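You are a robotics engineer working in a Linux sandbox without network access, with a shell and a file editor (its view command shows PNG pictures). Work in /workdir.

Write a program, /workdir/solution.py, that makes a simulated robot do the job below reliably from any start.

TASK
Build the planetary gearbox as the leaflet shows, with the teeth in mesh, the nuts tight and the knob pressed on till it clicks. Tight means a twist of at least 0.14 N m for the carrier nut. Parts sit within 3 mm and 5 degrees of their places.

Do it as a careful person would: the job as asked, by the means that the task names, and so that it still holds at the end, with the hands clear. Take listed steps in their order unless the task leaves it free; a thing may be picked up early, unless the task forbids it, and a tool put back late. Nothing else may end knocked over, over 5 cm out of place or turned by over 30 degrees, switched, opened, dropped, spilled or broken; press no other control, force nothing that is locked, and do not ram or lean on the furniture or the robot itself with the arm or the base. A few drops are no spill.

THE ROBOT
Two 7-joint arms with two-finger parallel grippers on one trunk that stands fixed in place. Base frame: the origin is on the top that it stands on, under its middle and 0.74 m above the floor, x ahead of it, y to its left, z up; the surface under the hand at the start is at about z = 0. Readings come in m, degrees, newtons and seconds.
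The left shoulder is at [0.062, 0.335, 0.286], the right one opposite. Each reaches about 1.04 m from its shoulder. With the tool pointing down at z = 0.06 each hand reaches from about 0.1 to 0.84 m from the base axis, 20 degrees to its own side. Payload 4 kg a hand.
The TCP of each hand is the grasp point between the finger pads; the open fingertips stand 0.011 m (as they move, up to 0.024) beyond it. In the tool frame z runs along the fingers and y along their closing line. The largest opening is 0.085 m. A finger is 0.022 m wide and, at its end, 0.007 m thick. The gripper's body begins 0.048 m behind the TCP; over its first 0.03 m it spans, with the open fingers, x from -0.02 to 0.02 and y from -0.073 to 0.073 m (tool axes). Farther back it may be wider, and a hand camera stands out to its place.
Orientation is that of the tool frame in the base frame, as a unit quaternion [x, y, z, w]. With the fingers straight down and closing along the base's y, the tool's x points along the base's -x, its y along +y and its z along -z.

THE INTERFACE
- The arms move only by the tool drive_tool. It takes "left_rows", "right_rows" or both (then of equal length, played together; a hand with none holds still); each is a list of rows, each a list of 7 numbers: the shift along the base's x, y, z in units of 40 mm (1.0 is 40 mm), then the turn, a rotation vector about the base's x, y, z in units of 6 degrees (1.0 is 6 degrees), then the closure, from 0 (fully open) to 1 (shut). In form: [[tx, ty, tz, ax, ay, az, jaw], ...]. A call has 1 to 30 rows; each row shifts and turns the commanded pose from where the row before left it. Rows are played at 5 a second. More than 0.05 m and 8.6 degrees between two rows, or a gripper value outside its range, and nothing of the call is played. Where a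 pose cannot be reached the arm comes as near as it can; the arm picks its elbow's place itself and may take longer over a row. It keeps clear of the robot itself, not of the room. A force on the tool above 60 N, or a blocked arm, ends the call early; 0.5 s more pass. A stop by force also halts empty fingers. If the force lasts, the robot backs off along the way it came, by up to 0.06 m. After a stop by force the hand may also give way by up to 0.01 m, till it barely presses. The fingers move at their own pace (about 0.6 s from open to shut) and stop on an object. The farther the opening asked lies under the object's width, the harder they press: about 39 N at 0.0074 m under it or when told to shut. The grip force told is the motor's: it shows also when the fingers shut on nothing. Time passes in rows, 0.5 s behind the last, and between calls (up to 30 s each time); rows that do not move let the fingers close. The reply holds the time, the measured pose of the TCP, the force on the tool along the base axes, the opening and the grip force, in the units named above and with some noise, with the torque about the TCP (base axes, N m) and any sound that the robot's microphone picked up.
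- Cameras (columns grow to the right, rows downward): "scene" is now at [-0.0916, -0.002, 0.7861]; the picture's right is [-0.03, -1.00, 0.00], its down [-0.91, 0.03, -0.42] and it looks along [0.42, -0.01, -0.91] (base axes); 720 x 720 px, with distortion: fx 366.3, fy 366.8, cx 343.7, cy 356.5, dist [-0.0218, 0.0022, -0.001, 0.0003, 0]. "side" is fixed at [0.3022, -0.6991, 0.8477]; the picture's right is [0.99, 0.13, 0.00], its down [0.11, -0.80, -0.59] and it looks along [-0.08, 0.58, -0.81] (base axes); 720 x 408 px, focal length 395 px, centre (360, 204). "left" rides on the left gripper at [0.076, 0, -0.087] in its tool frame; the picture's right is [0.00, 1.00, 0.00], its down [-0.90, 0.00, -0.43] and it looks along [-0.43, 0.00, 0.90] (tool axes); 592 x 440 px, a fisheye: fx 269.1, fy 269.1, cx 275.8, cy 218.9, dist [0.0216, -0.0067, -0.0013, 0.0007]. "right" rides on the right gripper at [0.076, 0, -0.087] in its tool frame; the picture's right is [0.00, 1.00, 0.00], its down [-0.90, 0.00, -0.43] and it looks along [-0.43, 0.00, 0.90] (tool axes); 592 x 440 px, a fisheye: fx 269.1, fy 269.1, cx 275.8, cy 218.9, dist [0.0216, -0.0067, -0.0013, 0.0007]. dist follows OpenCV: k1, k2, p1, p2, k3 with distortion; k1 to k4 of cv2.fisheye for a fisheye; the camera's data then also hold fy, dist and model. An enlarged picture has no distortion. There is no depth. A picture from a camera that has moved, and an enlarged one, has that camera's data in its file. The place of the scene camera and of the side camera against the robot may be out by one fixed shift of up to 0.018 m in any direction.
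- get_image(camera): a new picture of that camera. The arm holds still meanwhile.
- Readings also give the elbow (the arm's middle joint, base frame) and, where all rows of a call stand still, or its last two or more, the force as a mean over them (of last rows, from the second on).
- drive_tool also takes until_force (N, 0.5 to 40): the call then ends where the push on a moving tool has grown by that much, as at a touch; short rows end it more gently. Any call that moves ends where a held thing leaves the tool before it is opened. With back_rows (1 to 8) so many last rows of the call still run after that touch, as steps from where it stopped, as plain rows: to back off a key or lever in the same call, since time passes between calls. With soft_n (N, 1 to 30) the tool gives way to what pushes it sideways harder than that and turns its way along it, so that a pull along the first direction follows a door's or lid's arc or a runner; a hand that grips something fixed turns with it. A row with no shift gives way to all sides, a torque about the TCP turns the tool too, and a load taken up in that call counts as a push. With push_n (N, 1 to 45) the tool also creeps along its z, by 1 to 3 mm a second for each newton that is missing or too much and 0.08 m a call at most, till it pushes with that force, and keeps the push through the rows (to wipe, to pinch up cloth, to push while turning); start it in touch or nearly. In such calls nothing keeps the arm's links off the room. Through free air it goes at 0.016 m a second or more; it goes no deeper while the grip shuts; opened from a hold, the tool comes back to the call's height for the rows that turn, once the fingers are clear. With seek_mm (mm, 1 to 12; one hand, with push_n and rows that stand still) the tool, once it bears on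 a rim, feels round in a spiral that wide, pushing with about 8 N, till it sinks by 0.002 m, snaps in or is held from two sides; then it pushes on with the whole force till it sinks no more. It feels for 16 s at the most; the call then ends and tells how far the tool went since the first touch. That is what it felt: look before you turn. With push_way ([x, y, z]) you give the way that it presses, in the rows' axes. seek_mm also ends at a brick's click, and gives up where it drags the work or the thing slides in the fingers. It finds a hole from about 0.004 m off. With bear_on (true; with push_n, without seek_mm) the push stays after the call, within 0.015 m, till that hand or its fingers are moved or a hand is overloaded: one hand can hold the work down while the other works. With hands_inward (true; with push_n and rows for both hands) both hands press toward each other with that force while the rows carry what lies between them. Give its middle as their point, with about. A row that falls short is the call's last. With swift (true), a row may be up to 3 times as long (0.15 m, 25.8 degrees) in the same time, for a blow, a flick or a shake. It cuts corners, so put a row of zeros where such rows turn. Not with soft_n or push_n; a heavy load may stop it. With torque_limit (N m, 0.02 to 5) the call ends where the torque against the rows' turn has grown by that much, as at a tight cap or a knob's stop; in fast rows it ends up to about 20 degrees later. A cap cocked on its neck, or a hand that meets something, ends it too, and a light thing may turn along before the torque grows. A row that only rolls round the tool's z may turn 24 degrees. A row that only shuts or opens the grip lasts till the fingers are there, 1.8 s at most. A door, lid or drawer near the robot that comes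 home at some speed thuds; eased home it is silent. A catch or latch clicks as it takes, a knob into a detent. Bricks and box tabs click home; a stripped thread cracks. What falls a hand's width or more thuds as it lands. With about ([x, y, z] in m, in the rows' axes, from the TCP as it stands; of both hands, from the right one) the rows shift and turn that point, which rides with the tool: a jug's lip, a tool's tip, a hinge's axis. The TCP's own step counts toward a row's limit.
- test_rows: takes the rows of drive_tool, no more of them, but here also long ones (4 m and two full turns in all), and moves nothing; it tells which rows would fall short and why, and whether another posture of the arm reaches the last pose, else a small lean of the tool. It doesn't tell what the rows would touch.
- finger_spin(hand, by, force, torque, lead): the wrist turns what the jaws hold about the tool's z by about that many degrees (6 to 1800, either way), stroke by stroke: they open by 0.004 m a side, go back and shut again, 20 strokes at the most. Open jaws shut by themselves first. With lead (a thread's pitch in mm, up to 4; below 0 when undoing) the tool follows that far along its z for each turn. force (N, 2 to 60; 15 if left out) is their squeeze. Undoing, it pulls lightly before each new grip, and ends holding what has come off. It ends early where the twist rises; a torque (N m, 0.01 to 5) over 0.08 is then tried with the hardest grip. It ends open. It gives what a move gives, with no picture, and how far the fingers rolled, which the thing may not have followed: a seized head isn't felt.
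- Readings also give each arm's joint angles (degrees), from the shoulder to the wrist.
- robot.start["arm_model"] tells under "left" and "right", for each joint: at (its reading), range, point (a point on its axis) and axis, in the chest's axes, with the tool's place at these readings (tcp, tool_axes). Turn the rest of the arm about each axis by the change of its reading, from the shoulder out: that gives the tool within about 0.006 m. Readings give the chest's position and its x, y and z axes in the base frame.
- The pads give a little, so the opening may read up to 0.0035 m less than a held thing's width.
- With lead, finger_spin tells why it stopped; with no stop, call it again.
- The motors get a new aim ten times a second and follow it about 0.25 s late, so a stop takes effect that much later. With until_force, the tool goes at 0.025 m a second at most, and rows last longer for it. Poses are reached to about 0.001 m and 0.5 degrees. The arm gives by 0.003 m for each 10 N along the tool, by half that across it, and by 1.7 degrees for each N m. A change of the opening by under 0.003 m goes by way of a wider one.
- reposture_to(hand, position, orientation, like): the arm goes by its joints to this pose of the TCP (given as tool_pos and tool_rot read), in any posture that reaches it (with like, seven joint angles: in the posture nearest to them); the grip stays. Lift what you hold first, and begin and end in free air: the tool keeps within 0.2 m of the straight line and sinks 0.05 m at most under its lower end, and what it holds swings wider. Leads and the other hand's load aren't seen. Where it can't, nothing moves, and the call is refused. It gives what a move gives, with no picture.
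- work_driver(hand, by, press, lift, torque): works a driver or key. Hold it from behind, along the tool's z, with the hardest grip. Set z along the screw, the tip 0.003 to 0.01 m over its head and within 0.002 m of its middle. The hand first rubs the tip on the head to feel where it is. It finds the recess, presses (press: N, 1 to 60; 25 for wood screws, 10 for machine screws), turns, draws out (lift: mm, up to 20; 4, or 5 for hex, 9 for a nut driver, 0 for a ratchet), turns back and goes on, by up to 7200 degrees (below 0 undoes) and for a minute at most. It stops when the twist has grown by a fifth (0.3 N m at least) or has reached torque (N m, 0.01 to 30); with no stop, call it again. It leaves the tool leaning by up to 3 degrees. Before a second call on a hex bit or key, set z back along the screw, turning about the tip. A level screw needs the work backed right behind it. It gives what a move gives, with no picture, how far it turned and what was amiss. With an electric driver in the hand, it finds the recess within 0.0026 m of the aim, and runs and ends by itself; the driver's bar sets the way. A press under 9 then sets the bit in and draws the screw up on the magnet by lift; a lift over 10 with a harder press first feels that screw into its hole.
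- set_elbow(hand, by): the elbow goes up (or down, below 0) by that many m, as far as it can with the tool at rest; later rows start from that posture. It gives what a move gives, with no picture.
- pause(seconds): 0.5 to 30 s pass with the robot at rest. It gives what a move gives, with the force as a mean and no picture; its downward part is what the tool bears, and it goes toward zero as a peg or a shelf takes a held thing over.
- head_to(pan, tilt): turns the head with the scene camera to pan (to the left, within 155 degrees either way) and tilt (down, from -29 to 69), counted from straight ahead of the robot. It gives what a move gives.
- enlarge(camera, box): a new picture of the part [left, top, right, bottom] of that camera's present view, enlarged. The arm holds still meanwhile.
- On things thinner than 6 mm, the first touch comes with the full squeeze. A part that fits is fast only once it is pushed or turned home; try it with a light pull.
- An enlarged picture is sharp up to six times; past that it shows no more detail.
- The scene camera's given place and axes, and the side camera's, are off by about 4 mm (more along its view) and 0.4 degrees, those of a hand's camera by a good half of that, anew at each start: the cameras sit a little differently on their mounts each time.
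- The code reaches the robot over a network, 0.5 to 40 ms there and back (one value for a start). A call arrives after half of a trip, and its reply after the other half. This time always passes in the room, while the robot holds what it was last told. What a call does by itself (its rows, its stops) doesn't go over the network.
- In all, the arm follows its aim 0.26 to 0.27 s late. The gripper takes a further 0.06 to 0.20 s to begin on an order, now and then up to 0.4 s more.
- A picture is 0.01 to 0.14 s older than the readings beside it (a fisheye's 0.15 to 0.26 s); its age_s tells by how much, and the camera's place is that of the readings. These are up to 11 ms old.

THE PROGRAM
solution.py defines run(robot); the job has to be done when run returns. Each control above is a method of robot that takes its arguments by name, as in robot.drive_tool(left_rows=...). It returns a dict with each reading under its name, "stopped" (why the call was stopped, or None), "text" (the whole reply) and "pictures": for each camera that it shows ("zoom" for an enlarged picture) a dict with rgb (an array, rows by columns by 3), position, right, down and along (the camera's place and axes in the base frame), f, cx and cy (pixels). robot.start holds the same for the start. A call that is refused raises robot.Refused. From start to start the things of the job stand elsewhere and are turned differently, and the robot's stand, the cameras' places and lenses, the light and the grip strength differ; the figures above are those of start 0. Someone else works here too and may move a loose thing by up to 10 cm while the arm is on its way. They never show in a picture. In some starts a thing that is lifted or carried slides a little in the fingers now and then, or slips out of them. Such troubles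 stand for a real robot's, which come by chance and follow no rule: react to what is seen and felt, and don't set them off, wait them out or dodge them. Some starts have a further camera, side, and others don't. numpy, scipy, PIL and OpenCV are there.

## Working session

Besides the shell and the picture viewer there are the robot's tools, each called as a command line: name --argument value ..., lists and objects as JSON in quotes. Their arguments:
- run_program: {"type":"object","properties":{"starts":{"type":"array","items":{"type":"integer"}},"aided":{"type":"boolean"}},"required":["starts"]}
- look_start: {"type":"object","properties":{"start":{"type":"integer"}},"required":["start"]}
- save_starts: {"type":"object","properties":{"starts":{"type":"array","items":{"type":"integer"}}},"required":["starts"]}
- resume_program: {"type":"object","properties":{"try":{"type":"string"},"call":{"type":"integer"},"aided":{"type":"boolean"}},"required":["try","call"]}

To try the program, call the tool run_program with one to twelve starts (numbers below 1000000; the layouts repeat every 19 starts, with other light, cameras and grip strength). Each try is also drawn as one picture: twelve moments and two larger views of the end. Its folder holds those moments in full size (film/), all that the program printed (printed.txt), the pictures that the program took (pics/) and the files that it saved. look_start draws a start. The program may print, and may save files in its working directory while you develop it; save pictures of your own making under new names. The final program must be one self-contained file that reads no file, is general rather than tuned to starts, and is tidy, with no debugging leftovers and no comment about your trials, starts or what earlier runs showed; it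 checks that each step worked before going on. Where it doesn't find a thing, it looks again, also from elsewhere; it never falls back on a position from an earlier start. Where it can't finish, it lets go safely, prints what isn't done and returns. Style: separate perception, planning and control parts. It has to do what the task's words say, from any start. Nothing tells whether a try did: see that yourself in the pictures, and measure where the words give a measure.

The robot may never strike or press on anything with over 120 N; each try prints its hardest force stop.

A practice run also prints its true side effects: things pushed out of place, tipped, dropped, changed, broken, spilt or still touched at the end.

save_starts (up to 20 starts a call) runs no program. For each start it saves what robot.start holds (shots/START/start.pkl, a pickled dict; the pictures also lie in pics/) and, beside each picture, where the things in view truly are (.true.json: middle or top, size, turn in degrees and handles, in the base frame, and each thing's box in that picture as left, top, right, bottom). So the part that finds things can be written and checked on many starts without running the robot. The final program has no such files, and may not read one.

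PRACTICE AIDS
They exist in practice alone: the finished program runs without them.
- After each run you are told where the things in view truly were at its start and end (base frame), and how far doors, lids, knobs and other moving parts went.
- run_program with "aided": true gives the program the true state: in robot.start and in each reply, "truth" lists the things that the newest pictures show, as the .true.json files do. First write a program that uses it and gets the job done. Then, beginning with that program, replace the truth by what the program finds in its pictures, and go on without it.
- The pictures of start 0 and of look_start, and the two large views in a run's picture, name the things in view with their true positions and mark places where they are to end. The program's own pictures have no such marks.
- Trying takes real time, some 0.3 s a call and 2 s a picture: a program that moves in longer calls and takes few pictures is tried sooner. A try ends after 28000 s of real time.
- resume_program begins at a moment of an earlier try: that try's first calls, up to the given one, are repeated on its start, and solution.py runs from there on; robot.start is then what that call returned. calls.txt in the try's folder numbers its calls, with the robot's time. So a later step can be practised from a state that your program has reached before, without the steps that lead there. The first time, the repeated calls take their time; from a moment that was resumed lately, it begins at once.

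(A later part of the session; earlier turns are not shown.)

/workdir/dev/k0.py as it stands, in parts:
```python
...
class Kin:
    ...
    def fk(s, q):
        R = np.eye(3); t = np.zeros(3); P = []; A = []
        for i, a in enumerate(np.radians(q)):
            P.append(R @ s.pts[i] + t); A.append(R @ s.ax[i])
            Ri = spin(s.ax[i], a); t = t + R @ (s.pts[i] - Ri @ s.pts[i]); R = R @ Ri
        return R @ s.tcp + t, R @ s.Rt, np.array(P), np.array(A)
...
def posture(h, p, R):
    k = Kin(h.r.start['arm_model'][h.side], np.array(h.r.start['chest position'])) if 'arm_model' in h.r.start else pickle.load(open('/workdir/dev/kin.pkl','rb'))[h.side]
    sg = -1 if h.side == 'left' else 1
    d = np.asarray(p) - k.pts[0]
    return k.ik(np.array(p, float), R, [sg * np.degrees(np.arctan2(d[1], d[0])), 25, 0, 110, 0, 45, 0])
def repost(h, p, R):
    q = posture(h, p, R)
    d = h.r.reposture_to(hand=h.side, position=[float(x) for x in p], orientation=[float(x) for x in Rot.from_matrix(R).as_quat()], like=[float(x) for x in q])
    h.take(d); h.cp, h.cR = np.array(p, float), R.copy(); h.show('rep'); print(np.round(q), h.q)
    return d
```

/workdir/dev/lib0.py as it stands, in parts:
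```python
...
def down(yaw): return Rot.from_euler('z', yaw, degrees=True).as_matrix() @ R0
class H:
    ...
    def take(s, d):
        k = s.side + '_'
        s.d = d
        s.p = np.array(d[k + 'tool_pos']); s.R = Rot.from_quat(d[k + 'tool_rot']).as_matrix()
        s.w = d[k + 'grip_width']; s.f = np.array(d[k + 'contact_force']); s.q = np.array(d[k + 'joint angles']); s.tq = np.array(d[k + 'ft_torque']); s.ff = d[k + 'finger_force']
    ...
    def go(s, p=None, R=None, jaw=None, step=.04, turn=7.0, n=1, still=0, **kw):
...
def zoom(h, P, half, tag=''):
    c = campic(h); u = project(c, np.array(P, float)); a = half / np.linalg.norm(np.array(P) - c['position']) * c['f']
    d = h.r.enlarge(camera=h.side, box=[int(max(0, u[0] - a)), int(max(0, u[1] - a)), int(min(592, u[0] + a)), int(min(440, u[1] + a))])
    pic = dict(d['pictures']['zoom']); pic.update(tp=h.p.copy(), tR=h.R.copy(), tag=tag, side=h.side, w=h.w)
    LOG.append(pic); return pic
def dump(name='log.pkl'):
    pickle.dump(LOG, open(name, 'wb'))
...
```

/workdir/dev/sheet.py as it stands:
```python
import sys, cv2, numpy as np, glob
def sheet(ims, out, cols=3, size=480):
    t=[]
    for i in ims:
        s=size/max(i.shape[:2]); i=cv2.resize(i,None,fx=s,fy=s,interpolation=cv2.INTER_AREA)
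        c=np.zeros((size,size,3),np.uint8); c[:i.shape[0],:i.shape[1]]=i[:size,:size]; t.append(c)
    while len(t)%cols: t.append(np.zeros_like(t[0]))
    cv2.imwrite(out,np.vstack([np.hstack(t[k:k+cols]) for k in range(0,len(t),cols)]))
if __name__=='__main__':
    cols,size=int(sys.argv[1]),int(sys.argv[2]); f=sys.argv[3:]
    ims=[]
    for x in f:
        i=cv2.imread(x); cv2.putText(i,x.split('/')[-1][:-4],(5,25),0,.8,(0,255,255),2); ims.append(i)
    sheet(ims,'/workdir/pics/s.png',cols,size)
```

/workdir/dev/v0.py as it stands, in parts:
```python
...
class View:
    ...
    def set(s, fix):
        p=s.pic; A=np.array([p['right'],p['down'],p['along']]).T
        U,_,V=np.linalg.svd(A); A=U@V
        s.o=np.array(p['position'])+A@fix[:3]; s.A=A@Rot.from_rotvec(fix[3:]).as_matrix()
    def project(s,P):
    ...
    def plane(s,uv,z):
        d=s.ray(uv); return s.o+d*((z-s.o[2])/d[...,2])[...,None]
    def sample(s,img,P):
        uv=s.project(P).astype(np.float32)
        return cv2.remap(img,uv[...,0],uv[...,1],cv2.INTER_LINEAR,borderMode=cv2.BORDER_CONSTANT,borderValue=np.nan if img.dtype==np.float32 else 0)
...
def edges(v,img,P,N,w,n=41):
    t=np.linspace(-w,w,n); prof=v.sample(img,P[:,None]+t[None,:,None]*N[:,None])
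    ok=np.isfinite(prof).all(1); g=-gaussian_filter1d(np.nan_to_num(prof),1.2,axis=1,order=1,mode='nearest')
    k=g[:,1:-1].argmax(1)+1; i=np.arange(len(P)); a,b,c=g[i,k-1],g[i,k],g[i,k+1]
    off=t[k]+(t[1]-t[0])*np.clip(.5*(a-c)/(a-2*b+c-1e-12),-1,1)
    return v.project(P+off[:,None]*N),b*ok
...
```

```bash
cd /workdir; cat > /tmp/t.py <<'EOF'
exec(open('dev/lib0.py').read()); exec(open('dev/k0.py').read())
np.set_printoptions(precision=1,suppress=True,linewidth=150)
s=pickle.load(open('shots/0/start.pkl','rb'))
K={side:Kin(s['arm_model'][side],np.array(s['chest position'])) for side in ('left','right')}
pickle.dump({k:s[k] for k in ('arm_model','chest position','pictures')},open('dev/start0.pkl','wb'))
def sim(k,q,p,R,n=60,W=np.ones(7)):
    q=np.array(q,float); p0,R0_,_,_=k.fk(q); rv=Rot.from_matrix(R@R0_.T).as_rotvec()
    for u in np.r_[np.linspace(0,1,n),1,1]:
        t,Rt,P,A=k.fk(q); e=np.r_[p0+(p-p0)*u-t,Rot.from_matrix(Rot.from_rotvec(rv*u).as_matrix()@R0_@Rt.T).as_rotvec()]
        J=np.vstack([np.cross(A,t-P).T,A.T])*W; q+=np.degrees(W*(np.linalg.pinv(J)@e))
    return q
B=np.array([.264,-.051,0])
print(sim(K['right'],[53.7,21.4,.2,120.9,-.3,37.8,.4],B+[0,0,.12],down(-36)),'[ 34.3  23.8 -25.1 120.4  15.8  38.8  74.2]')
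print(sim(K['right'],[71.3,21.7,22.7,121.8,-13.2,38.6,-75.7],B+[0,0,.10],down(-266)),'[  79.6   26.1   34.5  123.3  -24.2   37.2 -114.3]')
print(sim(K['right'],s['right_joint angles'],np.array([.359,-.224,.09]),down(0)),'[  64.7   34.6   63.6  129.5  -46.9   44.  -148.2]')
print(sim(K['left'],[12.4,-1.6,-11.7,119.4,-.2,62.2,5.9],np.array([.3,.22,.27]),Rot.from_euler('x', -60, degrees=True).as_matrix() @ down(90)),'[ 92.1 -27.6 112.2 133.  -33.3  61.1 128.7]')
print(sim(K['left'],s['left_joint angles'],np.array([.35,.4,.3]),down(0)),'[-90.0, 15.5, -90.5, 105.9, 16.0, 74.7, 175.3]')
EOF
python3 /tmp/t.py
```

```text
[ 35.2  23.5 -23.9 120.2  14.9  39.   75. ] [ 34.3  23.8 -25.1 120.4  15.8  38.8  74.2]
[  79.7   26.3   34.8  123.2  -24.7   37.3 -113.8] [  79.6   26.1   34.5  123.3  -24.2   37.2 -114.3]
[  64.4   34.8   63.7  129.4  -47.2   44.2 -147.8] [  64.7   34.6   63.6  129.5  -46.9   44.  -148.2]
[ -6.2  17.7  33.8 132.1 -48.6  88.8 160.4] [ 92.1 -27.6 112.2 133.  -33.3  61.1 128.7]
[-18.5   0.   -4.7 107.9  -0.   72.  193.8] [-90.0, 15.5, -90.5, 105.9, 16.0, 74.7, 175.3]
```

```bash
cd /workdir
python3 - <<'EOF'
s=open('dev/k0.py').read()
s=s.replace("""k = Kin(h.r.start['arm_model'][h.side], np.array(h.r.start['chest position'])) if 'arm_model' in h.r.start else pickle.load(open('/workdir/dev/kin.pkl','rb'))[h.side]""","""k = Kin(h.r.start['arm_model'][h.side], np.array(h.r.start['chest position']))""")
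open('dev/k0.py','w').write(s)
EOF
cat > dev/e3.py <<'EOF'
def run(robot):
    h = H(robot, 'right'); l = H(robot, 'left')
    l.go([.42, .2, .36]); repost(l, [.29, .40, .46], down(190))
    h.go([.40, -.25, .33])
    B = np.array([.264, -.051, 0])
    repost(h, B + [0, 0, .12], down(-126))
    def out(P): return np.degrees(np.arctan2(P[1] + .33, P[0] - .06)) - 180
    def tilt(yaw, t): return down(yaw) @ Rot.from_euler('y', t, degrees=True).as_matrix()
    for yaw, t in ((-126, 0), (-126, -25), (-126, 20), (-46, 0), (-46, -25), (-126, 0), (-206, 0), (-206, -25)):
        R = tilt(yaw, t); h.go(B + [0, 0, .02] - R[:, 2] * .10, R, still=2); print(h.q)
        zoom(h, B + [0, 0, .02], .085, 'base'); zoom(h, B + [0, 0, .035], .05, 'pins')
    h.go(B + [0, 0, .14], down(-126))
    for name, P, half in (('ring', [.19, .18, .008], .075), ('planet', [.319, .274, .011], .028), ('sun', [.359, -.224, .024], .036), ('nut', [.412, -.145, .007], .022), ('knob', [.362, -.352, .009], .028), ('carrier', [.493, -.444, .006], .05), ('bearing', [.225, -.173, .016], .024)):
        P = np.array(P); y0 = out(P)
        h.go([*P[:2], .14], down(y0))
        for dy, t in ((0, 0), (70, 0), (-70, -30)):
            if name == 'bearing': t -= 12 * (dy == 0)
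            if name == 'planet' and t: t = 0
            R = tilt(y0 + dy, t); h.go(P - R[:, 2] * (.08 if name != 'ring' else .1), R, still=2); print(h.q)
            zoom(h, P, half, name)
        h.go([*P[:2], .14], down(y0))
    # touches
    T = np.array([.42, -.28, .06]); h.go([*T[:2], .14], down(out(T)))
    for w in (.085, .06, .036, .022, 0):
        h.go(T - [0, 0, .025], jaw=1 - w / .085, still=4)
        h.go(T - [0, 0, .06], step=.002, until_force=3); print('TOUCH', w, h.p, h.f)
        h.go(h.cp + [0, 0, .003], step=.001); 
    p = zoom(h, h.p, .05, 'fingers'); print(p['position'] - h.p)
    h.go([*T[:2], .14])
    print(robot.set_elbow(hand='right', by=.1)['text'])
    dump()
EOF
cat dev/lib0.py dev/k0.py dev/e3.py > solution.py
```

```text
(no output)
```

run_program --starts '[0]' --aided true

```text
start 0: the program ran to its end; ended at 178 s after 104 calls; force stops 0; side effects: none; picture: runs/005_start0/film.png
truly, at the start (base frame, m): gearbox base middle [0.264, -0.051, 0.03], turned -91.0 degrees; ring gear middle [0.19, 0.18, 0.008], turned -95.0 degrees; ball bearing middle [0.225, -0.173, 0.016], turned -81.0 degrees; ball bearing middle [0.232, -0.216, 0.016], turned -81.0 degrees; ball bearing middle [0.239, -0.26, 0.016], turned -81.0 degrees; ball bearing middle [0.247, -0.303, 0.016], turned -81.0 degrees; ball bearing middle [0.254, -0.346, 0.016], turned -81.0 degrees; sun gear middle [0.359, -0.224, 0.024], turned -119.0 degrees; planet gear middle [0.228, 0.344, 0.011], turned -177.0 degrees; planet gear middle [0.319, 0.274, 0.011], turned -137.0 degrees; planet gear middle [0.101, 0.023, 0.011], turned 125.0 degrees; planet carrier middle [0.493, -0.444, 0.006], turned 179.0 degrees; carrier nut middle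 [0.397, 0.037, 0.007], turned 179.0 degrees; carrier nut middle [0.406, -0.412, 0.007], turned -98.0 degrees; carrier nut middle [0.412, -0.145, 0.007], turned 40.0 degrees; drive knob middle [0.362, -0.352, 0.009], turned -5.0 degrees
truly, at the end (base frame, m): gearbox base middle [0.264, -0.051, 0.03], turned -91.0 degrees; ring gear middle [0.19, 0.18, 0.008], turned -95.0 degrees; ball bearing middle [0.225, -0.173, 0.016], turned -81.0 degrees; ball bearing middle [0.232, -0.216, 0.016], turned -81.0 degrees; ball bearing middle [0.239, -0.26, 0.016], turned -81.0 degrees; ball bearing middle [0.247, -0.303, 0.016], turned -81.0 degrees; ball bearing middle [0.254, -0.346, 0.016], turned -81.0 degrees; sun gear middle [0.359, -0.224, 0.024], turned -119.0 degrees; planet gear middle [0.228, 0.344, 0.011], turned -177.0 degrees; planet gear middle [0.319, 0.274, 0.011], turned -137.0 degrees; planet gear middle [0.101, 0.023, 0.011], turned 125.0 degrees; planet carrier middle [0.493, -0.444, 0.006], turned 179.0 degrees; carrier nut middle [0.397, 0.037, 0.007], turned 179.0 degrees; carrier nut middle [0.406, -0.412, 0.007], turned -98.0 degrees; carrier nut middle [0.412, -0.145, 0.007], turned 40.0 degrees; drive knob middle [0.362, -0.352, 0.009], turned -5.0 degrees
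ed pose now lies on the row's line, as far along as the tool got
TOUCH 0.036 [ 0.4209 -0.2807  0.023 ] [0.6 0.7 0.7]
 right t 165.1 p [ 421.6 -280.6   26.2] err [0.7 0.1 0.2] [ 0.01 -0.11 -0.11] w 0.0364 0.1 F [-0.1 -0.2  0.7] T [-0.02 -0.02  0.02] stop None
 right t 166.6 p [ 420.9 -279.6   35. ] err [0.9 0.4 0. ] [ 0.01 -0.11 -0.11] w 0.0223 0.1 F [ 0.1 -0.2 -0.6] T [ 0.02  0.02 -0.02] stop None
 right t 168.7 p [ 420.5 -279.7   24.2] err [ 0.5  0.3 24.2] [ 0.01 -0.11  0.  ] w 0.0221 0.1 F [-0.2 -0.8  0. ] T [-0.01 -0.03  0.01] stop stopped in row 8 (right hand): the force on the tool changed by as much as was asked; the commanded pose now lies on the row's line, as far along as the tool got
TOUCH 0.022 [ 0.4205 -0.2797  0.0242] [-0.2 -0.8  0. ]
 right t 169.8 p [ 420.3 -279.7   27.2] err [-0.2  0.   0. ] [ 0.    0.   -0.11] w 0.0223 0.1 F [-1.1  0.1  0.8] T [-0.01  0.03 -0.02] stop None
 right t 171.4 p [ 419.5 -279.6   34.3] err [-0.5  0.4 -0.7] [ 0.    0.   -0.11] w 0.0 28.3 F [-0.1 -1.1 -0.7] T [-0.05  0.    0.01] stop None
 right t 173.5 p [ 419.6 -280.8   24. ] err [-0.4 -0.8 24. ] [ 0.    0.   -0.11] w 0.0 28.7 F [0.1 1.2 0.6] T [ 0.   -0.02 -0.01] stop stopped in row 8 (right hand): the force on the tool changed by as much as was asked; the commanded pose now lies on the row's line, as far along as the tool got
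TOUCH 0 [ 0.4196 -0.2808  0.024 ] [0.1 1.2 0.6]
 right t 174.6 p [ 419.7 -281.3   27.3] err [ 0.1 -0.5  0.3] [0. 0. 0.] w 0.0 29.0 F [ 0.6  1.2 -0.4] T [0.   0.   0.01] stop None
[0.0742 0.0096 0.0868]
 right t 176.0 p [ 418.4 -278.3  139.7] err [-1.6  1.7 -0.3] [ 0.01 -0.11  0.11] w 0.0 28.9 F [-0.5 -0.1  0.6] T [ 0.   -0.01  0.01] stop None
t: 178.1
left_tool_pos: [0.29, 0.3999, 0.4598]
left_tool_rot: [0.996, 0.086, 0.0, 0.0]
left_contact_force: [-0.3, 0.1, 0.0]
left_ft_torque: [0.02, 0.0, -0.01]
left_grip_width: 0.0851
left_finger_force: 0.0
left_joint angles: [-14.5, -9.2, 2.1, 86.7, 0.3, 102.5, 6.8]
left_elbow: [-0.0069, 0.3145, 0.6992]
right_tool_pos: [0.4183, -0.2781, 0.1394]
right_tool_rot: [0.998, 0.06, 0.001, 0.0]
right_contact_force: [-0.2, -0.2, 0.7]
right_ft_torque: [0.02, -0.03, -0.02]
right_grip_width: 0.0
right_finger_force: 28.6
right_joint angles: [0.1, 21.2, -10.3, 116.3, 5.4, 42.9, -6.7]
right_elbow: [0.2096, -0.3363, 0.6791]
right hand out of reach, approached as far as the arm can: row 1
chest position: [-0.0, 0.0001, 0.2857]
chest axes: [[1.0, 0.0, 0.0], [0.0, 1.0, 0.0], [0.0, 0.0, 1.0]]
head pan, tilt: [-1.7, 65.3]
```

```bash
cd /workdir; grep -E "TOUCH|stopped|^\[" runs/005_start0/printed.txt | cut -c1-120 | tail -42; cat > /tmp/t.py <<'EOF'
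import sys; sys.path.insert(0,'dev')
import v0; from v0 import *
LL=pickle.load(open('runs/005_start0/log.pkl','rb'))
L=[p for p in pickle.load(open('runs/004_start0/log.pkl','rb')) if p['tag']=='base'][::2]+[p for p in LL if p['tag']=='base']
V=[View(p) for p in L]
def feat(v):
    f=cv2.GaussianBlur(v.rgb.astype(np.float32),(0,0),.8); return (f[...,0]-f[...,1])/(f.sum(-1)+20)
def model(x):
    cx,cy,a,h,z=x[:5]; t=np.linspace(-.9,.9,30); P=[];N=[]
    for k in range(4):
        b=a+k*np.pi/2; n=np.array([np.cos(b),np.sin(b),0]); e=np.array([-n[1],n[0],0])
        P.append(np.array([cx,cy,z])+h*n+t[:,None]*h*e); N.append(np.tile(n,(30,1)))
    return np.vstack(P),np.vstack(N)
x=np.r_[.264,-.051,np.radians(-91),.076,.012,np.zeros(6)]
for w in (.006,.003,.002):
    obs=[]
    for v in V:
        v.set(x[5:]); P,N=model(x); uv,s=edges(v,feat(v),P,N,w); ok=s>.3*np.percentile(s,75); obs.append((uv,ok))
    def res(x,split=False):
        P,N=model(x); r=[]
        for v,(uv,ok) in zip(V,obs):
            v.set(x[5:]); r.append(((v.plane(uv,x[4])-P)*N).sum(1)[ok]*1000)
        return np.r_[np.concatenate(r),x[5:8]/.003*.1,x[8:]/.005*.1]
    o=least_squares(res,x,loss='cauchy',f_scale=.15,x_scale=.001); x=o.x
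    print(w,x[:2]*1000,np.degrees(x[2]),x[3:8]*1000,np.degrees(x[8:]),np.median(abs(o.fun)))
for v,(uv,ok) in zip(V,obs):
    v.set(x[5:])
    def r1(y):
        P,N=model(np.r_[y,x[3:5]]); return ((v.plane(uv,x[4])-P)*N).sum(1)[ok]*1000
    o=least_squares(r1,x[:3],loss='cauchy',f_scale=.15,x_scale=.001); print(ok.sum(),(o.x-x[:3])*[1000,1000,57.3],np.median(abs(o.fun)), (v.pic['position']-v.pic['tR']@[.0758,0,-.0867]-v.pic['tp'])*1000)
np.save('/tmp/x.npy',x)
for p in LL[16:]: print(p['tag'],(p['position']-p['tR']@[.0758,0,-.0867]-p['tp'])*1000)
EOF
python3 /tmp/t.py
```

```text
[-17.  -9.   0.  87.  -0. 103.   7.] [-14.6  -9.2   2.   86.7   0.3 102.5   6.8]
[ 54.  21.   0. 121.  -0.  38.   0.] [5.380e+01 2.120e+01 1.000e-01 1.209e+02 0.000e+00 3.780e+01 2.000e-01]
[5.380e+01 2.130e+01 1.000e-01 1.209e+02 0.000e+00 3.780e+01 2.000e-01]
[54.1 42.1  0.5 89.2 -0.2 73.7  0.3]
[ -1.   33.  -75.1 144.2  86.2  35.6 -89.7]
[  4.5  57.8 -87.9 119.4  62.2  73.2  14.9]
[ 36.8  55.6 -70.6 109.8  60.8  88.2   0.7]
[  7.7  42.3 -70.5 119.   49.6  56.6 -51.2]
[  17.2   30.5  -50.   119.5   33.4   44.9 -114.1]
[ -8.5  49.1 -60.8 109.7  22.5  53.  -85.8]
[ 44.1  59.4 -65.4  83.9  54.9  72.7 -40.1]
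[ 41.4  66.1 -77.5  84.5  64.6  80.7  24.7]
[ 36.4  69.7 -58.8  60.5  25.9  82.  -75.1]
[ 48.8  69.2 -59.2  50.1  54.3  81.9 -23.7]
[ 47.8  72.5 -68.3  48.9  62.6  86.1  44.3]
[ 50.8  66.8 -50.3  49.4  46.   79.  -90.7]
[-27.5  39.4 -66.6 125.9  50.1  48.9 -52.5]
[-31.   51.9 -81.6 125.1  60.4  63.4   5.1]
[-39.3  49.6 -52.2 108.3  14.7  55.7 -68. ]
[-10.4  45.8 -58.6 111.9  50.1  52.7 -47.2]
[-15.4  55.5 -73.1 112.   61.2  64.3  12.6]
[-20.8  55.2 -46.7  93.9  13.4  60.1 -67.5]
[-42.9  32.  -51.6 129.   42.7  37.5 -44.9]
[-52.1  42.9 -69.7 128.9  56.7  49.7   9.6]
[-57.9  45.6 -40.5 111.4   5.7  51.  -57.1]
[-43.5  43.5 -44.5 103.   39.1  50.  -34.9]
[-50.9  51.4 -60.5 102.5  52.3  59.1  24. ]
[-53.6  55.1 -35.1  83.1   3.4  64.7 -60.1]
[  1.6  35.2 -58.1 128.5  35.7  50.  -42.6]
[-12.   39.1 -79.4 140.6  56.6  47.8   2.7]
[-21.3  41.6 -46.2 123.6   8.6  46.6 -56.6]
 right t 153.6 p [ 419.9 -280.9   10.9] err [-0.1 -0.9 10.9] [ 0.    0.   -0.91] w 0.085 0.1 F [0.2 0.3 0. ] T [0.01 0.0
TOUCH 0.085 [ 0.4199 -0.2809  0.0109] [0.2 0.3 0. ]
 right t 159.1 p [ 419.  -279.5   18.9] err [-1.   0.5 18.9] [0. 0. 0.] w 0.0605 0.3 F [-0.7  0.   0.9] T [0.05 0.01 0. 
TOUCH 0.06 [ 0.419  -0.2795  0.0189] [-0.7  0.   0.9]
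 right t 163.9 p [ 420.9 -280.7   23. ] err [ 0.9 -0.7 23. ] [0. 0. 0.] w 0.0364 0.1 F [0.6 0.7 0.7] T [ 0.   -0.04 -0.0
TOUCH 0.036 [ 0.4209 -0.2807  0.023 ] [0.6 0.7 0.7]
 right t 168.7 p [ 420.5 -279.7   24.2] err [ 0.5  0.3 24.2] [ 0.01 -0.11  0.  ] w 0.0221 0.1 F [-0.2 -0.8  0. ] T [-0.0
TOUCH 0.022 [ 0.4205 -0.2797  0.0242] [-0.2 -0.8  0. ]
 right t 173.5 p [ 419.6 -280.8   24. ] err [-0.4 -0.8 24. ] [ 0.    0.   -0.11] w 0.0 28.7 F [0.1 1.2 0.6] T [ 0.   -0.
TOUCH 0 [ 0.4196 -0.2808  0.024 ] [0.1 1.2 0.6]
[0.0742 0.0096 0.0868]
0.006 [264.007 -50.813] -91.21729277768428 [76.07  13.395  1.889 -0.002 -0.806] [-0.036  0.018  0.194] 0.14481242432456232
0.003 [264.04  -50.796] -91.25704524640278 [76.062 13.483  1.848  0.09  -0.753] [-0.028  0.024  0.231] 0.1468544612100123
0.002 [264.049 -50.794] -91.29089114603322 [76.032 13.605  1.854  0.207 -0.756] [-0.013  0.021  0.263] 0.15037239304048516
106 [-0.011 -0.14   0.039] 0.07900849416104688 [-0.481  0.397  0.035]
106 [0.083 0.182 0.004] 0.07632144559468869 [-0.438  0.428 -0.147]
105 [-0.054  0.158  0.053] 0.08123895954623452 [-0.516  0.784 -0.206]
116 [ 0.124 -0.073  0.024] 0.06993486099377158 [-0.195  0.434  0.293]
117 [ 0.103  0.119 -0.082] 0.13802665452944773 [-0.357  0.722 -0.177]
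115 [ 0.046  0.184 -0.062] 0.09454985500285716 [-0.734  0.94  -0.186]
120 [ 0.027 -0.064 -0.008] 0.10825185111885421 [-0.327  0.395  0.052]
106 [-0.044  0.05   0.027] 0.07011982579138004 [-0.827  0.675  0.   ]
104 [-0.096 -0.433  0.   ] 0.16648551920200294 [-0.412  0.579 -0.166]
112 [ 0.146 -0.414  0.027] 0.09763995185654098 [-0.117  0.508 -0.323]
104 [-0.209  0.044  0.019] 0.08075193934682881 [-0.591  0.398 -0.26 ]
102 [-0.125  0.23  -0.132] 0.1908028109651836 [-0.438  0.368 -0.237]
106 [-0.221 -0.088  0.065] 0.09166510889685484 [-0.517  0.313 -0.192]
107 [0.08  0.261 0.047] 0.09028986207193643 [-0.455  0.679  0.   ]
104 [-0.122 -0.139  0.002] 0.24369988197449968 [-0.378  0.643 -0.376]
ring [-0.736  0.474  0.154]
ring [-0.165  0.358 -0.445]
ring [-0.297  0.679  0.001]
planet [-0.486  0.417 -0.21 ]
planet [-0.423  0.429 -0.344]
planet [-0.568  0.666 -0.395]
sun [-0.292  0.194 -0.125]
sun [-0.124  0.511  0.102]
sun [-0.719  0.807  0.054]
nut [-0.67   0.668  0.012]
nut [-0.16   0.356  0.114]
nut [-0.444  0.689  0.44 ]
knob [-0.184  0.738 -0.239]
knob [-0.238  0.291  0.127]
knob [-0.387  0.672 -0.293]
carrier [-0.546  0.563 -0.05 ]
carrier [-0.558  0.237 -0.435]
carrier [-0.304  0.814 -0.079]
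bearing [-0.767  0.728  0.041]
bearing [-0.707  0.407 -0.173]
bearing [-0.391  0.678 -0.107]
fingers [-0.881  0.529 -0.051]
```

```bash
cd /workdir; python3 dev/sheet.py 3 520 $(ls runs/005_start0/pics/*zoom.png | sed -n '17p;19p;20p;22p;23p;25p;28p;31p;34p')
```

```text
(no output)
```

View /workdir/pics/s.png

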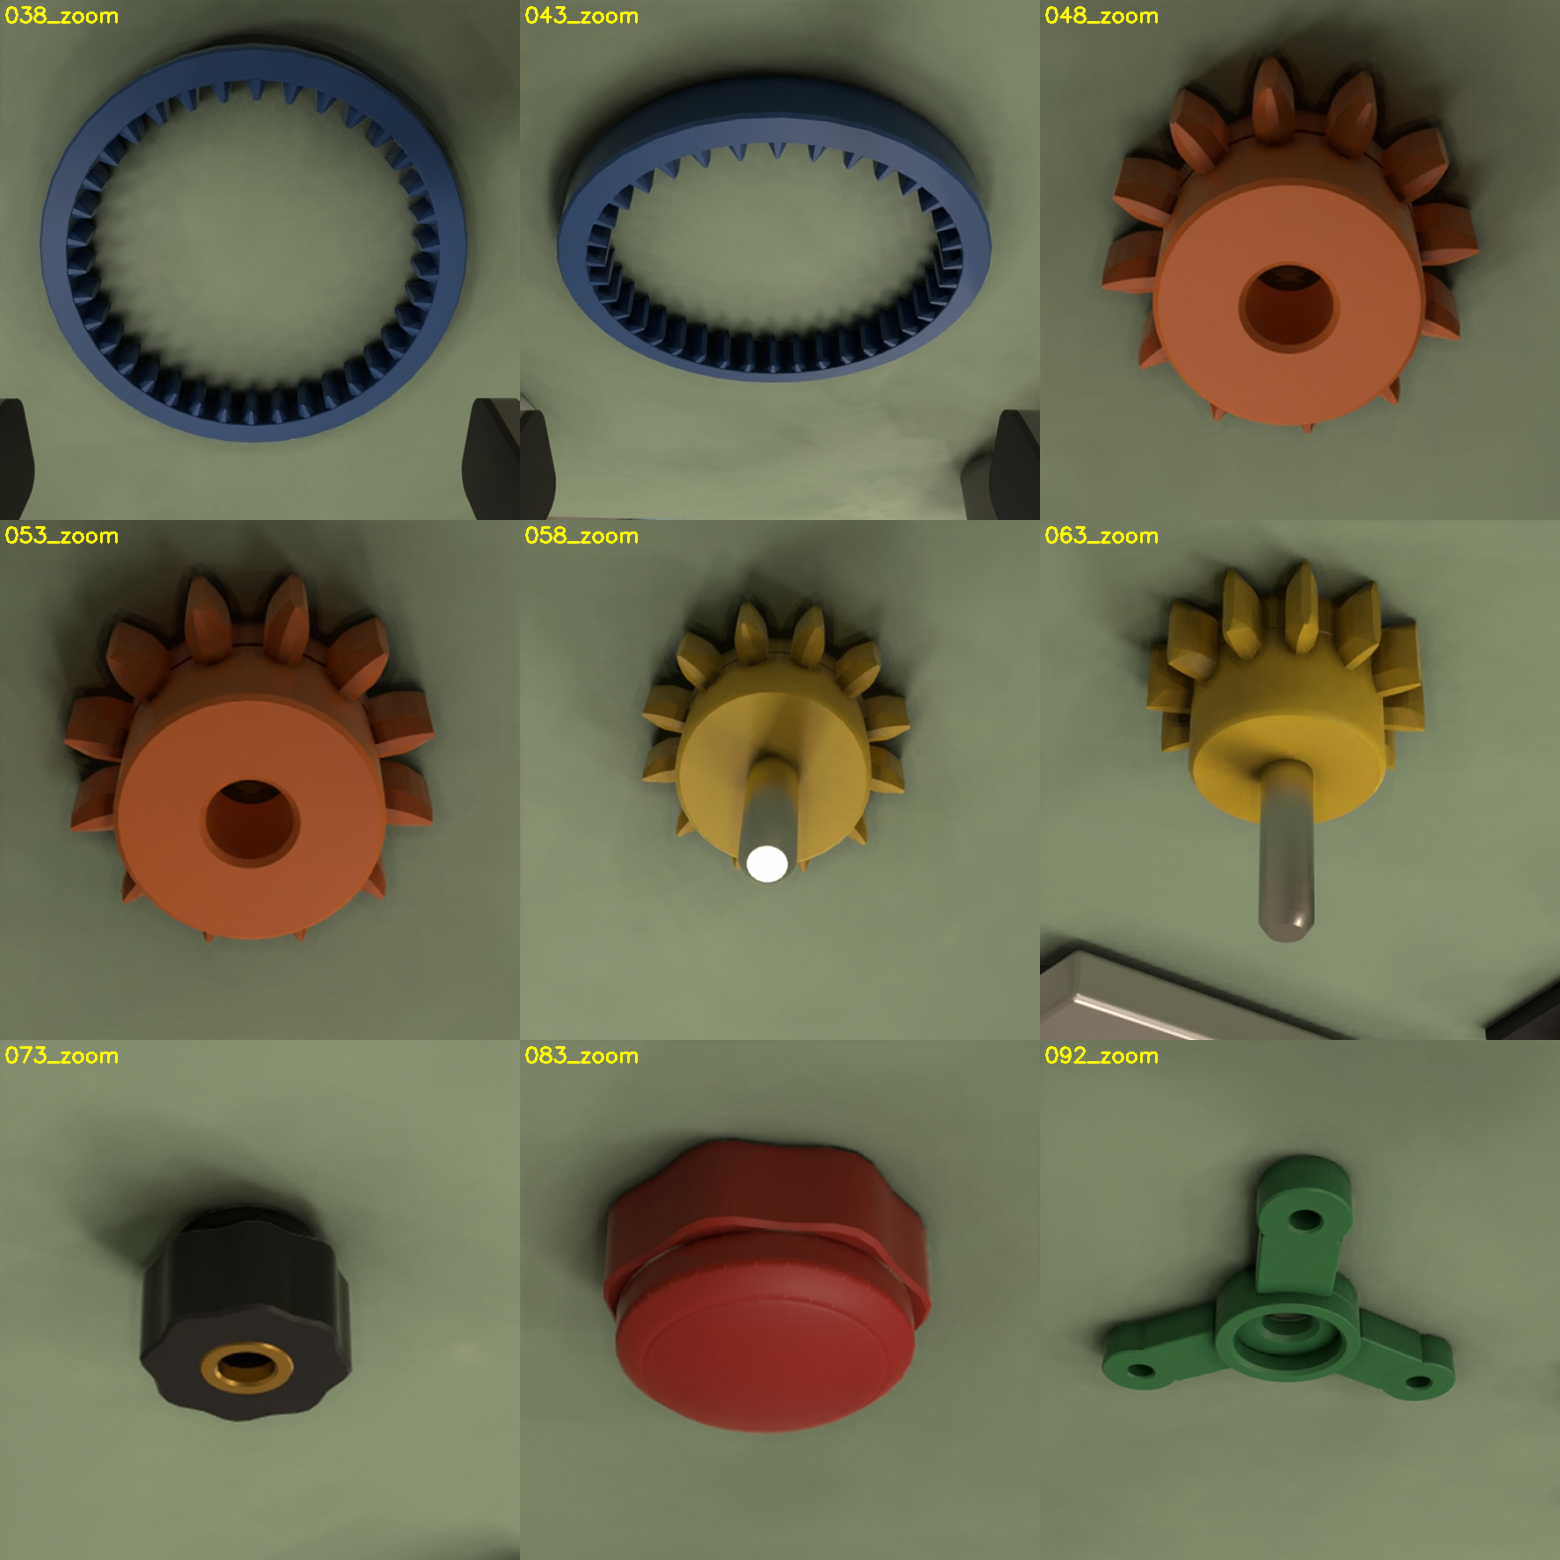

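```bash
cd /workdir
cat > /tmp/t.py <<'EOF'
import sys; sys.path.insert(0,'dev')
import v0; from v0 import *
LL=pickle.load(open('runs/005_start0/log.pkl','rb')); x=np.load('/tmp/x.npy')
def fit(tag,c,r,z,w=.0012,sign=0,off=(0,0)):
    V=[View(p,x[5:]) for p in LL if p['tag']==tag]; y=np.r_[c,z,r]
    a=np.linspace(0,2*np.pi,90,endpoint=False); N=np.stack([np.cos(a),np.sin(a),0*a],1)
    for ww in (w*1.5,w,w*.6,w*.5):
        obs=[]
        for v in V:
            f=np.log(cv2.GaussianBlur(v.rgb.astype(np.float32),(0,0),1)+10)
            P=y[:3]+y[3]*N; t=np.linspace(-ww,ww,41); prof=np.nan_to_num(v.sample(f,P[:,None]+t[None,:,None]*N[:,None]))
            g=gaussian_filter1d(prof,1.5,axis=1,order=1,mode='nearest'); g=np.linalg.norm(g,axis=2) if sign==0 else sign*g.sum(2)
            k=g.argmax(1); obs.append(v.project(P+t[k][:,None]*N))
        def res(y): return np.concatenate([np.linalg.norm(v.plane(uv,y[2])[:,:2]-y[:2],axis=1)-y[3] for v,uv in zip(V,obs)])*1000
        o=least_squares(res,y,loss='cauchy',f_scale=.1,x_scale=.001); y=o.x
    print(tag,y*1000,np.median(abs(o.fun)).round(3)); return y
y=fit('ring',[.19,.18],.066,.015,.002); fit('ring',y[:2],.0578,.015)
y=fit('planet',[.319,.274],.014,.022); fit('planet',y[:2],.005,.022,.0006,-1);fit('planet',y[:2],.0042,.0215,.0004)
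y=fit('sun',[.359,-.224],.014,.022,.002); fit('sun',y[:2],.003,.048,.001)
y=fit('nut',[.412,-.145],.0044,.014,.001,-1); fit('nut',y[:2],.0027,.014,.0006,1)
y=fit('knob',[.362,-.352],.0164,.016); fit('knob',y[:2],.0135,.018,.0008)
y=fit('carrier',[.493,-.444],.014,.011); fit('carrier',y[:2],.0114,.011,.001,1)
for k in range(3):
    a=np.radians(179+90+120*k); h=fit('carrier',y[:2]+.036*np.array([np.cos(a),np.sin(a)]),.0034,.007,.0015,1); print(np.linalg.norm(h[:2]-y[:2]),np.degrees(np.arctan2(*(h[:2]-y[:2])[::-1]))); fit('carrier',h[:2],.0085,.007,.001)
y=fit('bearing',[.225,-.173],.0092,.019,.0012,1); fit('bearing',y[:2],.006,.019,.001,-1); fit('bearing',y[:2],.011,.019,.0006,-1)
B=x[:2]
fit('pins',B,.0028,.021,.0008); fit('pins',B,.006,.013,.0008)
for k in range(3):
    a=np.radians(-1+120*k); c=B+.036*np.array([np.cos(a),np.sin(a)]); h=fit('pins',c,.002,.061,.0008); print(np.linalg.norm(h[:2]-B),np.degrees(np.arctan2(*(h[:2]-B)[::-1]))); fit('pins',c,.006,.013,.0008); fit('pins',c,.004,.04,.001)
fit('base',B,.0675,.017,.001,1); fit('base',B,.071,.017,.001); fit('base',B,.0665,.013,.001,-1)
EOF
python3 /tmp/t.py
```

```text
ring [189.828 180.916  14.685  65.821] 0.169
ring [189.845 180.803  14.881  57.629] 0.201
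planet [318.888 274.142  22.771  13.788] 0.119
planet [318.798 274.216  22.188   5.809] 0.155
planet [319.081 274.246  22.057   4.534] 0.045
sun [ 358.413 -223.715   22.242   13.627] 0.256
sun [ 358.836 -223.653   48.449    2.591] 0.148
nut [ 411.239 -144.032   14.96     4.313] 0.074
nut [ 411.29  -144.067   14.828    2.659] 0.077
knob [ 362.1   -351.971   15.983   15.927] 0.113
knob [ 361.945 -352.178   18.261   12.969] 0.12
carrier [ 493.177 -444.357   11.042   13.756] 0.387
carrier [ 492.254 -444.405   10.956   10.88 ] 0.29
carrier [ 491.685 -479.304    5.953    2.967] 0.392
0.03497965667396053 -92.44389323322645
carrier [ 493.066 -478.42     7.636    7.768] 0.215
carrier [ 524.609 -428.222    8.345    2.406] 0.313
0.03533152573836659 27.172537569020417
carrier [ 523.79  -427.151    6.691    7.195] 0.205
carrier [ 463.333 -426.418    7.069    2.396] 0.252
0.03482028016246979 148.99102983076162
carrier [ 464.149 -426.394    7.133    7.617] 0.266
bearing [ 224.608 -172.38    19.569    9.08 ] 0.039
bearing [ 224.617 -172.41    19.502    6.306] 0.07
bearing [ 224.615 -172.176   19.25    10.956] 0.1
pins [263.63  -51.017  21.487   2.359] 0.187
pins [264.23  -50.71   14.853   5.807] 0.179
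pins [299.76  -51.73   60.037   2.157] 0.193
0.03572334866425775 -1.5016133139699281
pins [300.137 -51.459  14.947   5.919] 0.171
pins [300.288 -51.293  39.222   3.194] 0.226
pins [246.542 -19.405  60.441   1.597] 0.164
0.03594101975187035 119.15074034062094
pins [246.79  -19.158  14.859   5.844] 0.171
pins [246.792 -18.705  39.096   3.152] 0.217
pins [245.034 -81.782  60.437   1.564] 0.179
0.0363569243760032 -121.53465925393121
pins [245.373 -81.659  14.268   5.69 ] 0.197
pins [245.54  -81.395  38.944   3.296] 0.214
base [263.802 -50.995  16.548  66.863] 0.214
base [264.028 -50.878  18.24   70.641] 0.197
base [263.9   -50.993  14.457  66.572] 0.254
```

```bash
cd /workdir
cat > dev/t0.py <<'EOF'
def tip(w): return .011 + .05715 * (np.cos(np.arcsin(.643 - (.085 - w) / .1143)) - .766)
def jaw(w): return float(np.clip(1 - w / .085, 0, 1))
def out(h, P): return np.degrees(np.arctan2(P[1] - (.33 if h.side == 'left' else -.33), P[0] - .06)) - 180
def near(a, ref, period): return ref + (a - ref + period / 2) % period - period / 2
def delta(h):
    p = h.r.get_image(camera=h.side)['pictures'][h.side]
    h.delta = h.p - (p['position'] - h.R @ [.0758, 0, -.0867]); print('delta', h.delta * 1000)
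DELTA = {'right': np.array([.00045, -.00053, .0001]), 'left': np.zeros(3)}
def settle(h, P, tol=.0003, n=6):
    for i in range(n):
        e = P - h.p
        if np.linalg.norm(e[:2]) < tol and abs(e[2]) < .0008: break
        h.go(h.cp + e * .5, still=1)
def over(h, P, yaw, z=.115):
    if h.p[2] < z - .01: h.go([*h.cp[:2], z], step=.02)
    h.go([*P[:2], z], down(yaw))
    if abs(h.q[2]) > 35: h.take(h.r.set_elbow(hand=h.side, by=.1)); h.cp, h.cR = h.p.copy(), h.R.copy(); h.go([*P[:2], z], down(yaw))
    print(np.round(h.q))
def pick(h, P, yaw, w, tipz, tag, top=.03):
    P = np.r_[P[:2], tipz + tip(w)] + DELTA[h.side]
    h.jaw = jaw(w + .012); over(h, P, yaw)
    h.go(P + [0, 0, .004], step=.015, still=1); h.go(P, step=.002); settle(h, P)
    h.go(jaw=jaw(w - .009), still=4); zoom(h, h.p - [0, 0, .018], top, tag + ' gripped')
    off = h.p - P; print('grip off', off * 1000)
    h.go(h.cp + [0, 0, .01], step=.005); h.go([*h.cp[:2], .115], step=.02, still=1); zoom(h, h.p - [0, 0, .018], top, tag + ' lifted')
    return h.R.T @ (P - h.p), h.p * 0 + P[2] + off[2]
def lower(h, z, f=5, step=.002):
    d = h.go([*h.cp[:2], z], step=step, until_force=f); print('   LOWER to', z * 1000, '->', h.p[2] * 1000, [l for l in d['text'].split('\n') if 'sound' in l or 'hear' in l or 'micro' in l]); return d
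EOF
cat > dev/e4.py <<'EOF'
def run(robot):
    h = H(robot, 'right'); l = H(robot, 'left')
    l.go([.42, .2, .36]); repost(l, [.29, .40, .46], down(190)); delta(l); DELTA['left'] = l.delta
    h.go([.40, -.25, .33])
    B = np.array([.26405, -.0508, 0]); A = -1.3
    def u(a): return np.array([np.cos(np.radians(a)), np.sin(np.radians(a)), 0])
    repost(h, B + [0, 0, .12], down(-126))
    for P in (B + .055 * u(A + 60), B + .0687 * u(A + 60)):
        h.jaw = 1; over(h, P, A + 60 + 90 - 360 + 90 * 0, .09) if P[1] < 0 else h.go([*P[:2], .05]); h.go([*P[:2], .046], step=.02); lower(h, .03, 3); h.go(h.cp + [0, 0, .01])
    # ring
    a = A - 60
    C = np.array([.18984, .18085, 0]); yaw = a - 90 + 0
    pick(h, C + .058 * u(a), yaw, .0155, .007, 'ring', .07)
    P = B + .058 * u(a) + DELTA['right']; over(h, P, yaw, .115)
    z0 = .007 + tip(.0155)
    h.go([*P[:2], z0 + .022], step=.015); settle(h, np.r_[P[:2], z0 + .022]); zoom(h, B + [0, 0, .02], .09, 'ring over')
    lower(h, z0 + .008); h.go(jaw=jaw(.026), still=3); h.go([*h.cp[:2], .115], step=.02, still=1); zoom(h, B + [0, 0, .02], .09, 'ring placed')
    repost(h, [.25, -.47, .46], down(140))
    # bearings
    B0 = np.array([.22462, -.17239, 0])
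    repost(l, B + [0, 0, .14], down(out(l, B)))
    for i in range(4):
        T = B + (.036 * u(A + 120 * (i - 1)) if i else 0)
        yaw = near(A + 120 * max(i - 1, 0), out(l, B), 180 if i else 60)
        pick(l, B0 + .044 * i * u(-80.6), out(l, B0), .022, .0135, 'bearing', .025)
        z0 = .0135 + tip(.022) - .012     # tcp height over the bearing's foot
        P = T + DELTA['left']; over(l, P, yaw); top = .060 if i else .021
        l.go([*P[:2], z0 + top + .003], step=.015); settle(l, np.r_[P[:2], z0 + top + .003]); zoom(l, np.r_[T[:2], top], .03, 'bearing over')
        lower(l, z0 + .011, step=.003); zoom(l, l.p - [0, 0, .018], .03, 'bearing down')
        l.go(jaw=jaw(.027), still=3); l.go([*l.cp[:2], .115], step=.02, still=1)
    zoom(l, B + [0, 0, .02], .09, 'bearings placed')
    dump()
EOF
cat dev/lib0.py dev/k0.py dev/t0.py dev/e4.py > solution.py
```

```text
(no output)
```

run_program --starts '[0]' --aided true

```text
start 0: the program ran to its end; ended at 191 s after 149 calls; force stops 0; side effects: none; picture: runs/006_start0/film.png
truly, at the start (base frame, m): gearbox base middle [0.264, -0.051, 0.03], turned -91.0 degrees; ring gear middle [0.19, 0.18, 0.008], turned -95.0 degrees; ball bearing middle [0.225, -0.173, 0.016], turned -81.0 degrees; ball bearing middle [0.232, -0.216, 0.016], turned -81.0 degrees; ball bearing middle [0.239, -0.26, 0.016], turned -81.0 degrees; ball bearing middle [0.247, -0.303, 0.016], turned -81.0 degrees; ball bearing middle [0.254, -0.346, 0.016], turned -81.0 degrees; sun gear middle [0.359, -0.224, 0.024], turned -119.0 degrees; planet gear middle [0.228, 0.344, 0.011], turned -177.0 degrees; planet gear middle [0.319, 0.274, 0.011], turned -137.0 degrees; planet gear middle [0.101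, 0.023, 0.011], turned 125.0 degrees; planet carrier middle [0.493, -0.444, 0.006], turned 179.0 degrees; carrier nut middle [0.397, 0.037, 0.007], turned 179.0 degrees; carrier nut middle [0.406, -0.412, 0.007], turned -98.0 degrees; carrier nut middle [0.412, -0.145, 0.007], turned 40.0 degrees; drive knob middle [0.362, -0.352, 0.009], turned -5.0 degrees
truly, at the end (base frame, m): gearbox base middle [0.264, -0.051, 0.03], turned -91.0 degrees; ring gear middle [0.234, 0.049, 0.018], turned -98.0 degrees; ball bearing middle [0.272, -0.067, 0.018], turned -72.0 degrees; ball bearing middle [0.3, -0.052, 0.019], turned -10.0 degrees; ball bearing middle [0.247, -0.02, 0.038], turned -69.0 degrees; ball bearing middle [0.246, -0.083, 0.019], turned -130.0 degrees; ball bearing middle [0.254, -0.346, 0.016], turned -81.0 degrees; sun gear middle [0.359, -0.224, 0.024], turned -119.0 degrees; planet gear middle [0.228, 0.344, 0.011], turned -177.0 degrees; planet gear middle [0.319, 0.274, 0.011], turned -137.0 degrees; planet gear middle [0.101, 0.023, 0.011], turned 125.0 degrees; planet carrier middle [0.493, -0.444, 0.006], turned 179.0 degrees; carrier nut middle [0.397, 0.037, 0.007], turned 179.0 degrees; carrier nut middle [0.406, -0.412, 0.007], turned -98.0 degrees; carrier nut middle [0.412, -0.145, 0.007], turned 40.0 degrees; drive knob middle [0.362, -0.352, 0.009], turned -5.0 degrees
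01 -0.01] stop None
 left t 168.8 p [ 246.6 -301.9   37.7] err [ 0.3  1.  -0.5] [ 0.  0. -0.] w 0.0339 0.1 F [ 0.3  0.3 -0.2] T [0.04 0.03 0.  ] stop None
 left t 169.8 p [ 246.7 -301.9   37.8] err [ 0.4  1.4 -0.3] [ 0.  0. -0.] w 0.0339 0.0 F [-0.1  0.4 -0.5] T [ 0.   -0.02  0.02] stop None
 left t 171.6 p [ 246.7 -301.9   37.7] err [ 0.4  1.4 -0.4] [ 0.  0. -0.] w 0.0217 38.5 F [-0.6  0.5  0.8] T [-0.04  0.   -0.02] stop None
grip off [0.04286626 0.7244358  0.06831744]
 left t 172.8 p [ 246.6 -303.3   47.3] err [ 0.3 -0.  -0.8] [ 0.  0. -0.] w 0.0217 38.7 F [-0.2  1.1 -0.4] T [-0.02 -0.02  0.01] stop None
 left t 174.3 p [ 246.7 -303.3  114.1] err [ 0.4 -0.  -0.9] [ 0.  0. -0.] w 0.0217 38.5 F [-0.3 -0.1  0.1] T [ 0.    0.01 -0.01] stop None
 left t 176.6 p [245.3 -81.7 113.7] err [-0.5 -0.1 -1.3] [0.24 0.27 0.22] w 0.0217 38.4 F [-0.2 -0.1 -0.5] T [-0.02  0.03 -0.02] stop None
[ 53.  34. -19. 101.  14.  48.  43.]
 left t 177.6 p [246.  -80.7  88.2] err [ 0.2  0.9 -0.4] [0.46 0.12 0.12] w 0.0217 38.5 F [0.9 0.5 0.1] T [ 0.01  0.02 -0.01] stop None
 left t 178.5 p [246.  -81.   88.7] err [ 0.3  1.  -0.1] [0.3  0.17 0.12] w 0.0217 38.5 F [0.5 0.1 0. ] T [ 0.01  0.   -0.02] stop None
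 left t 179.5 p [245.9 -82.2  87.7] err [ 0.2  0.1 -1.1] [0.3  0.17 0.12] w 0.0217 39.1 F [ 0.8 -0.2 -0.1] T [-0.02  0.   -0.01] stop None
 left t 180.4 p [244.8 -82.   88.9] err [-0.8 -0.  -0.4] [0.3  0.17 0.12] w 0.0217 38.5 F [-0.4 -0.1 -0.4] T [ 0.02 -0.02  0.02] stop None
 left t 181.4 p [246.  -82.1  87.6] err [-0.1 -0.3 -1.5] [0.4  0.22 0.12] w 0.0217 37.9 F [-0.3 -0.9  0.1] T [ 0.   -0.02  0.01] stop None
 left t 182.3 p [245.9 -82.1  88.6] err [-0.1 -0.6 -1.1] [0.3  0.17 0.12] w 0.0217 38.5 F [-0.4 -0.3  0. ] T [-0.01  0.02 -0.01] stop None
 left t 183.3 p [246.9 -82.1  88.6] err [ 0.9 -0.9 -1.1] [0.3  0.17 0.12] w 0.0217 38.4 F [ 0.7  0.6 -0.3] T [-0.04 -0.01  0.02] stop None
 left t 187.6 p [246.3 -81.7  40.7] err [ 0.3 -0.5  4.1] [0.2  0.11 0.12] w 0.0217 38.0 F [ 0.  -0.4  1.2] T [ 0.02 -0.01 -0.04] stop stopped in row 18 (left hand): the force on the tool changed by as much as was asked; the commanded pose now lies on the row's line, as far along as the tool got
   LOWER to 36.6316825556875 -> 40.7 []
 left t 189.2 p [246.2 -82.4  40.4] err [-0.1 -0.7 -0.3] [0. 0. 0.] w 0.0267 0.0 F [ 0.2  0.3 -0.8] T [-0.02  0.01  0.03] stop None
 left t 190.8 p [246.9 -80.5 115.3] err [0.6 1.2 0.3] [-0.2  -0.11 -0.16] w 0.0267 0.0 F [0.4 0.6 0.3] T [-0.04  0.01  0.02] stop None
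```

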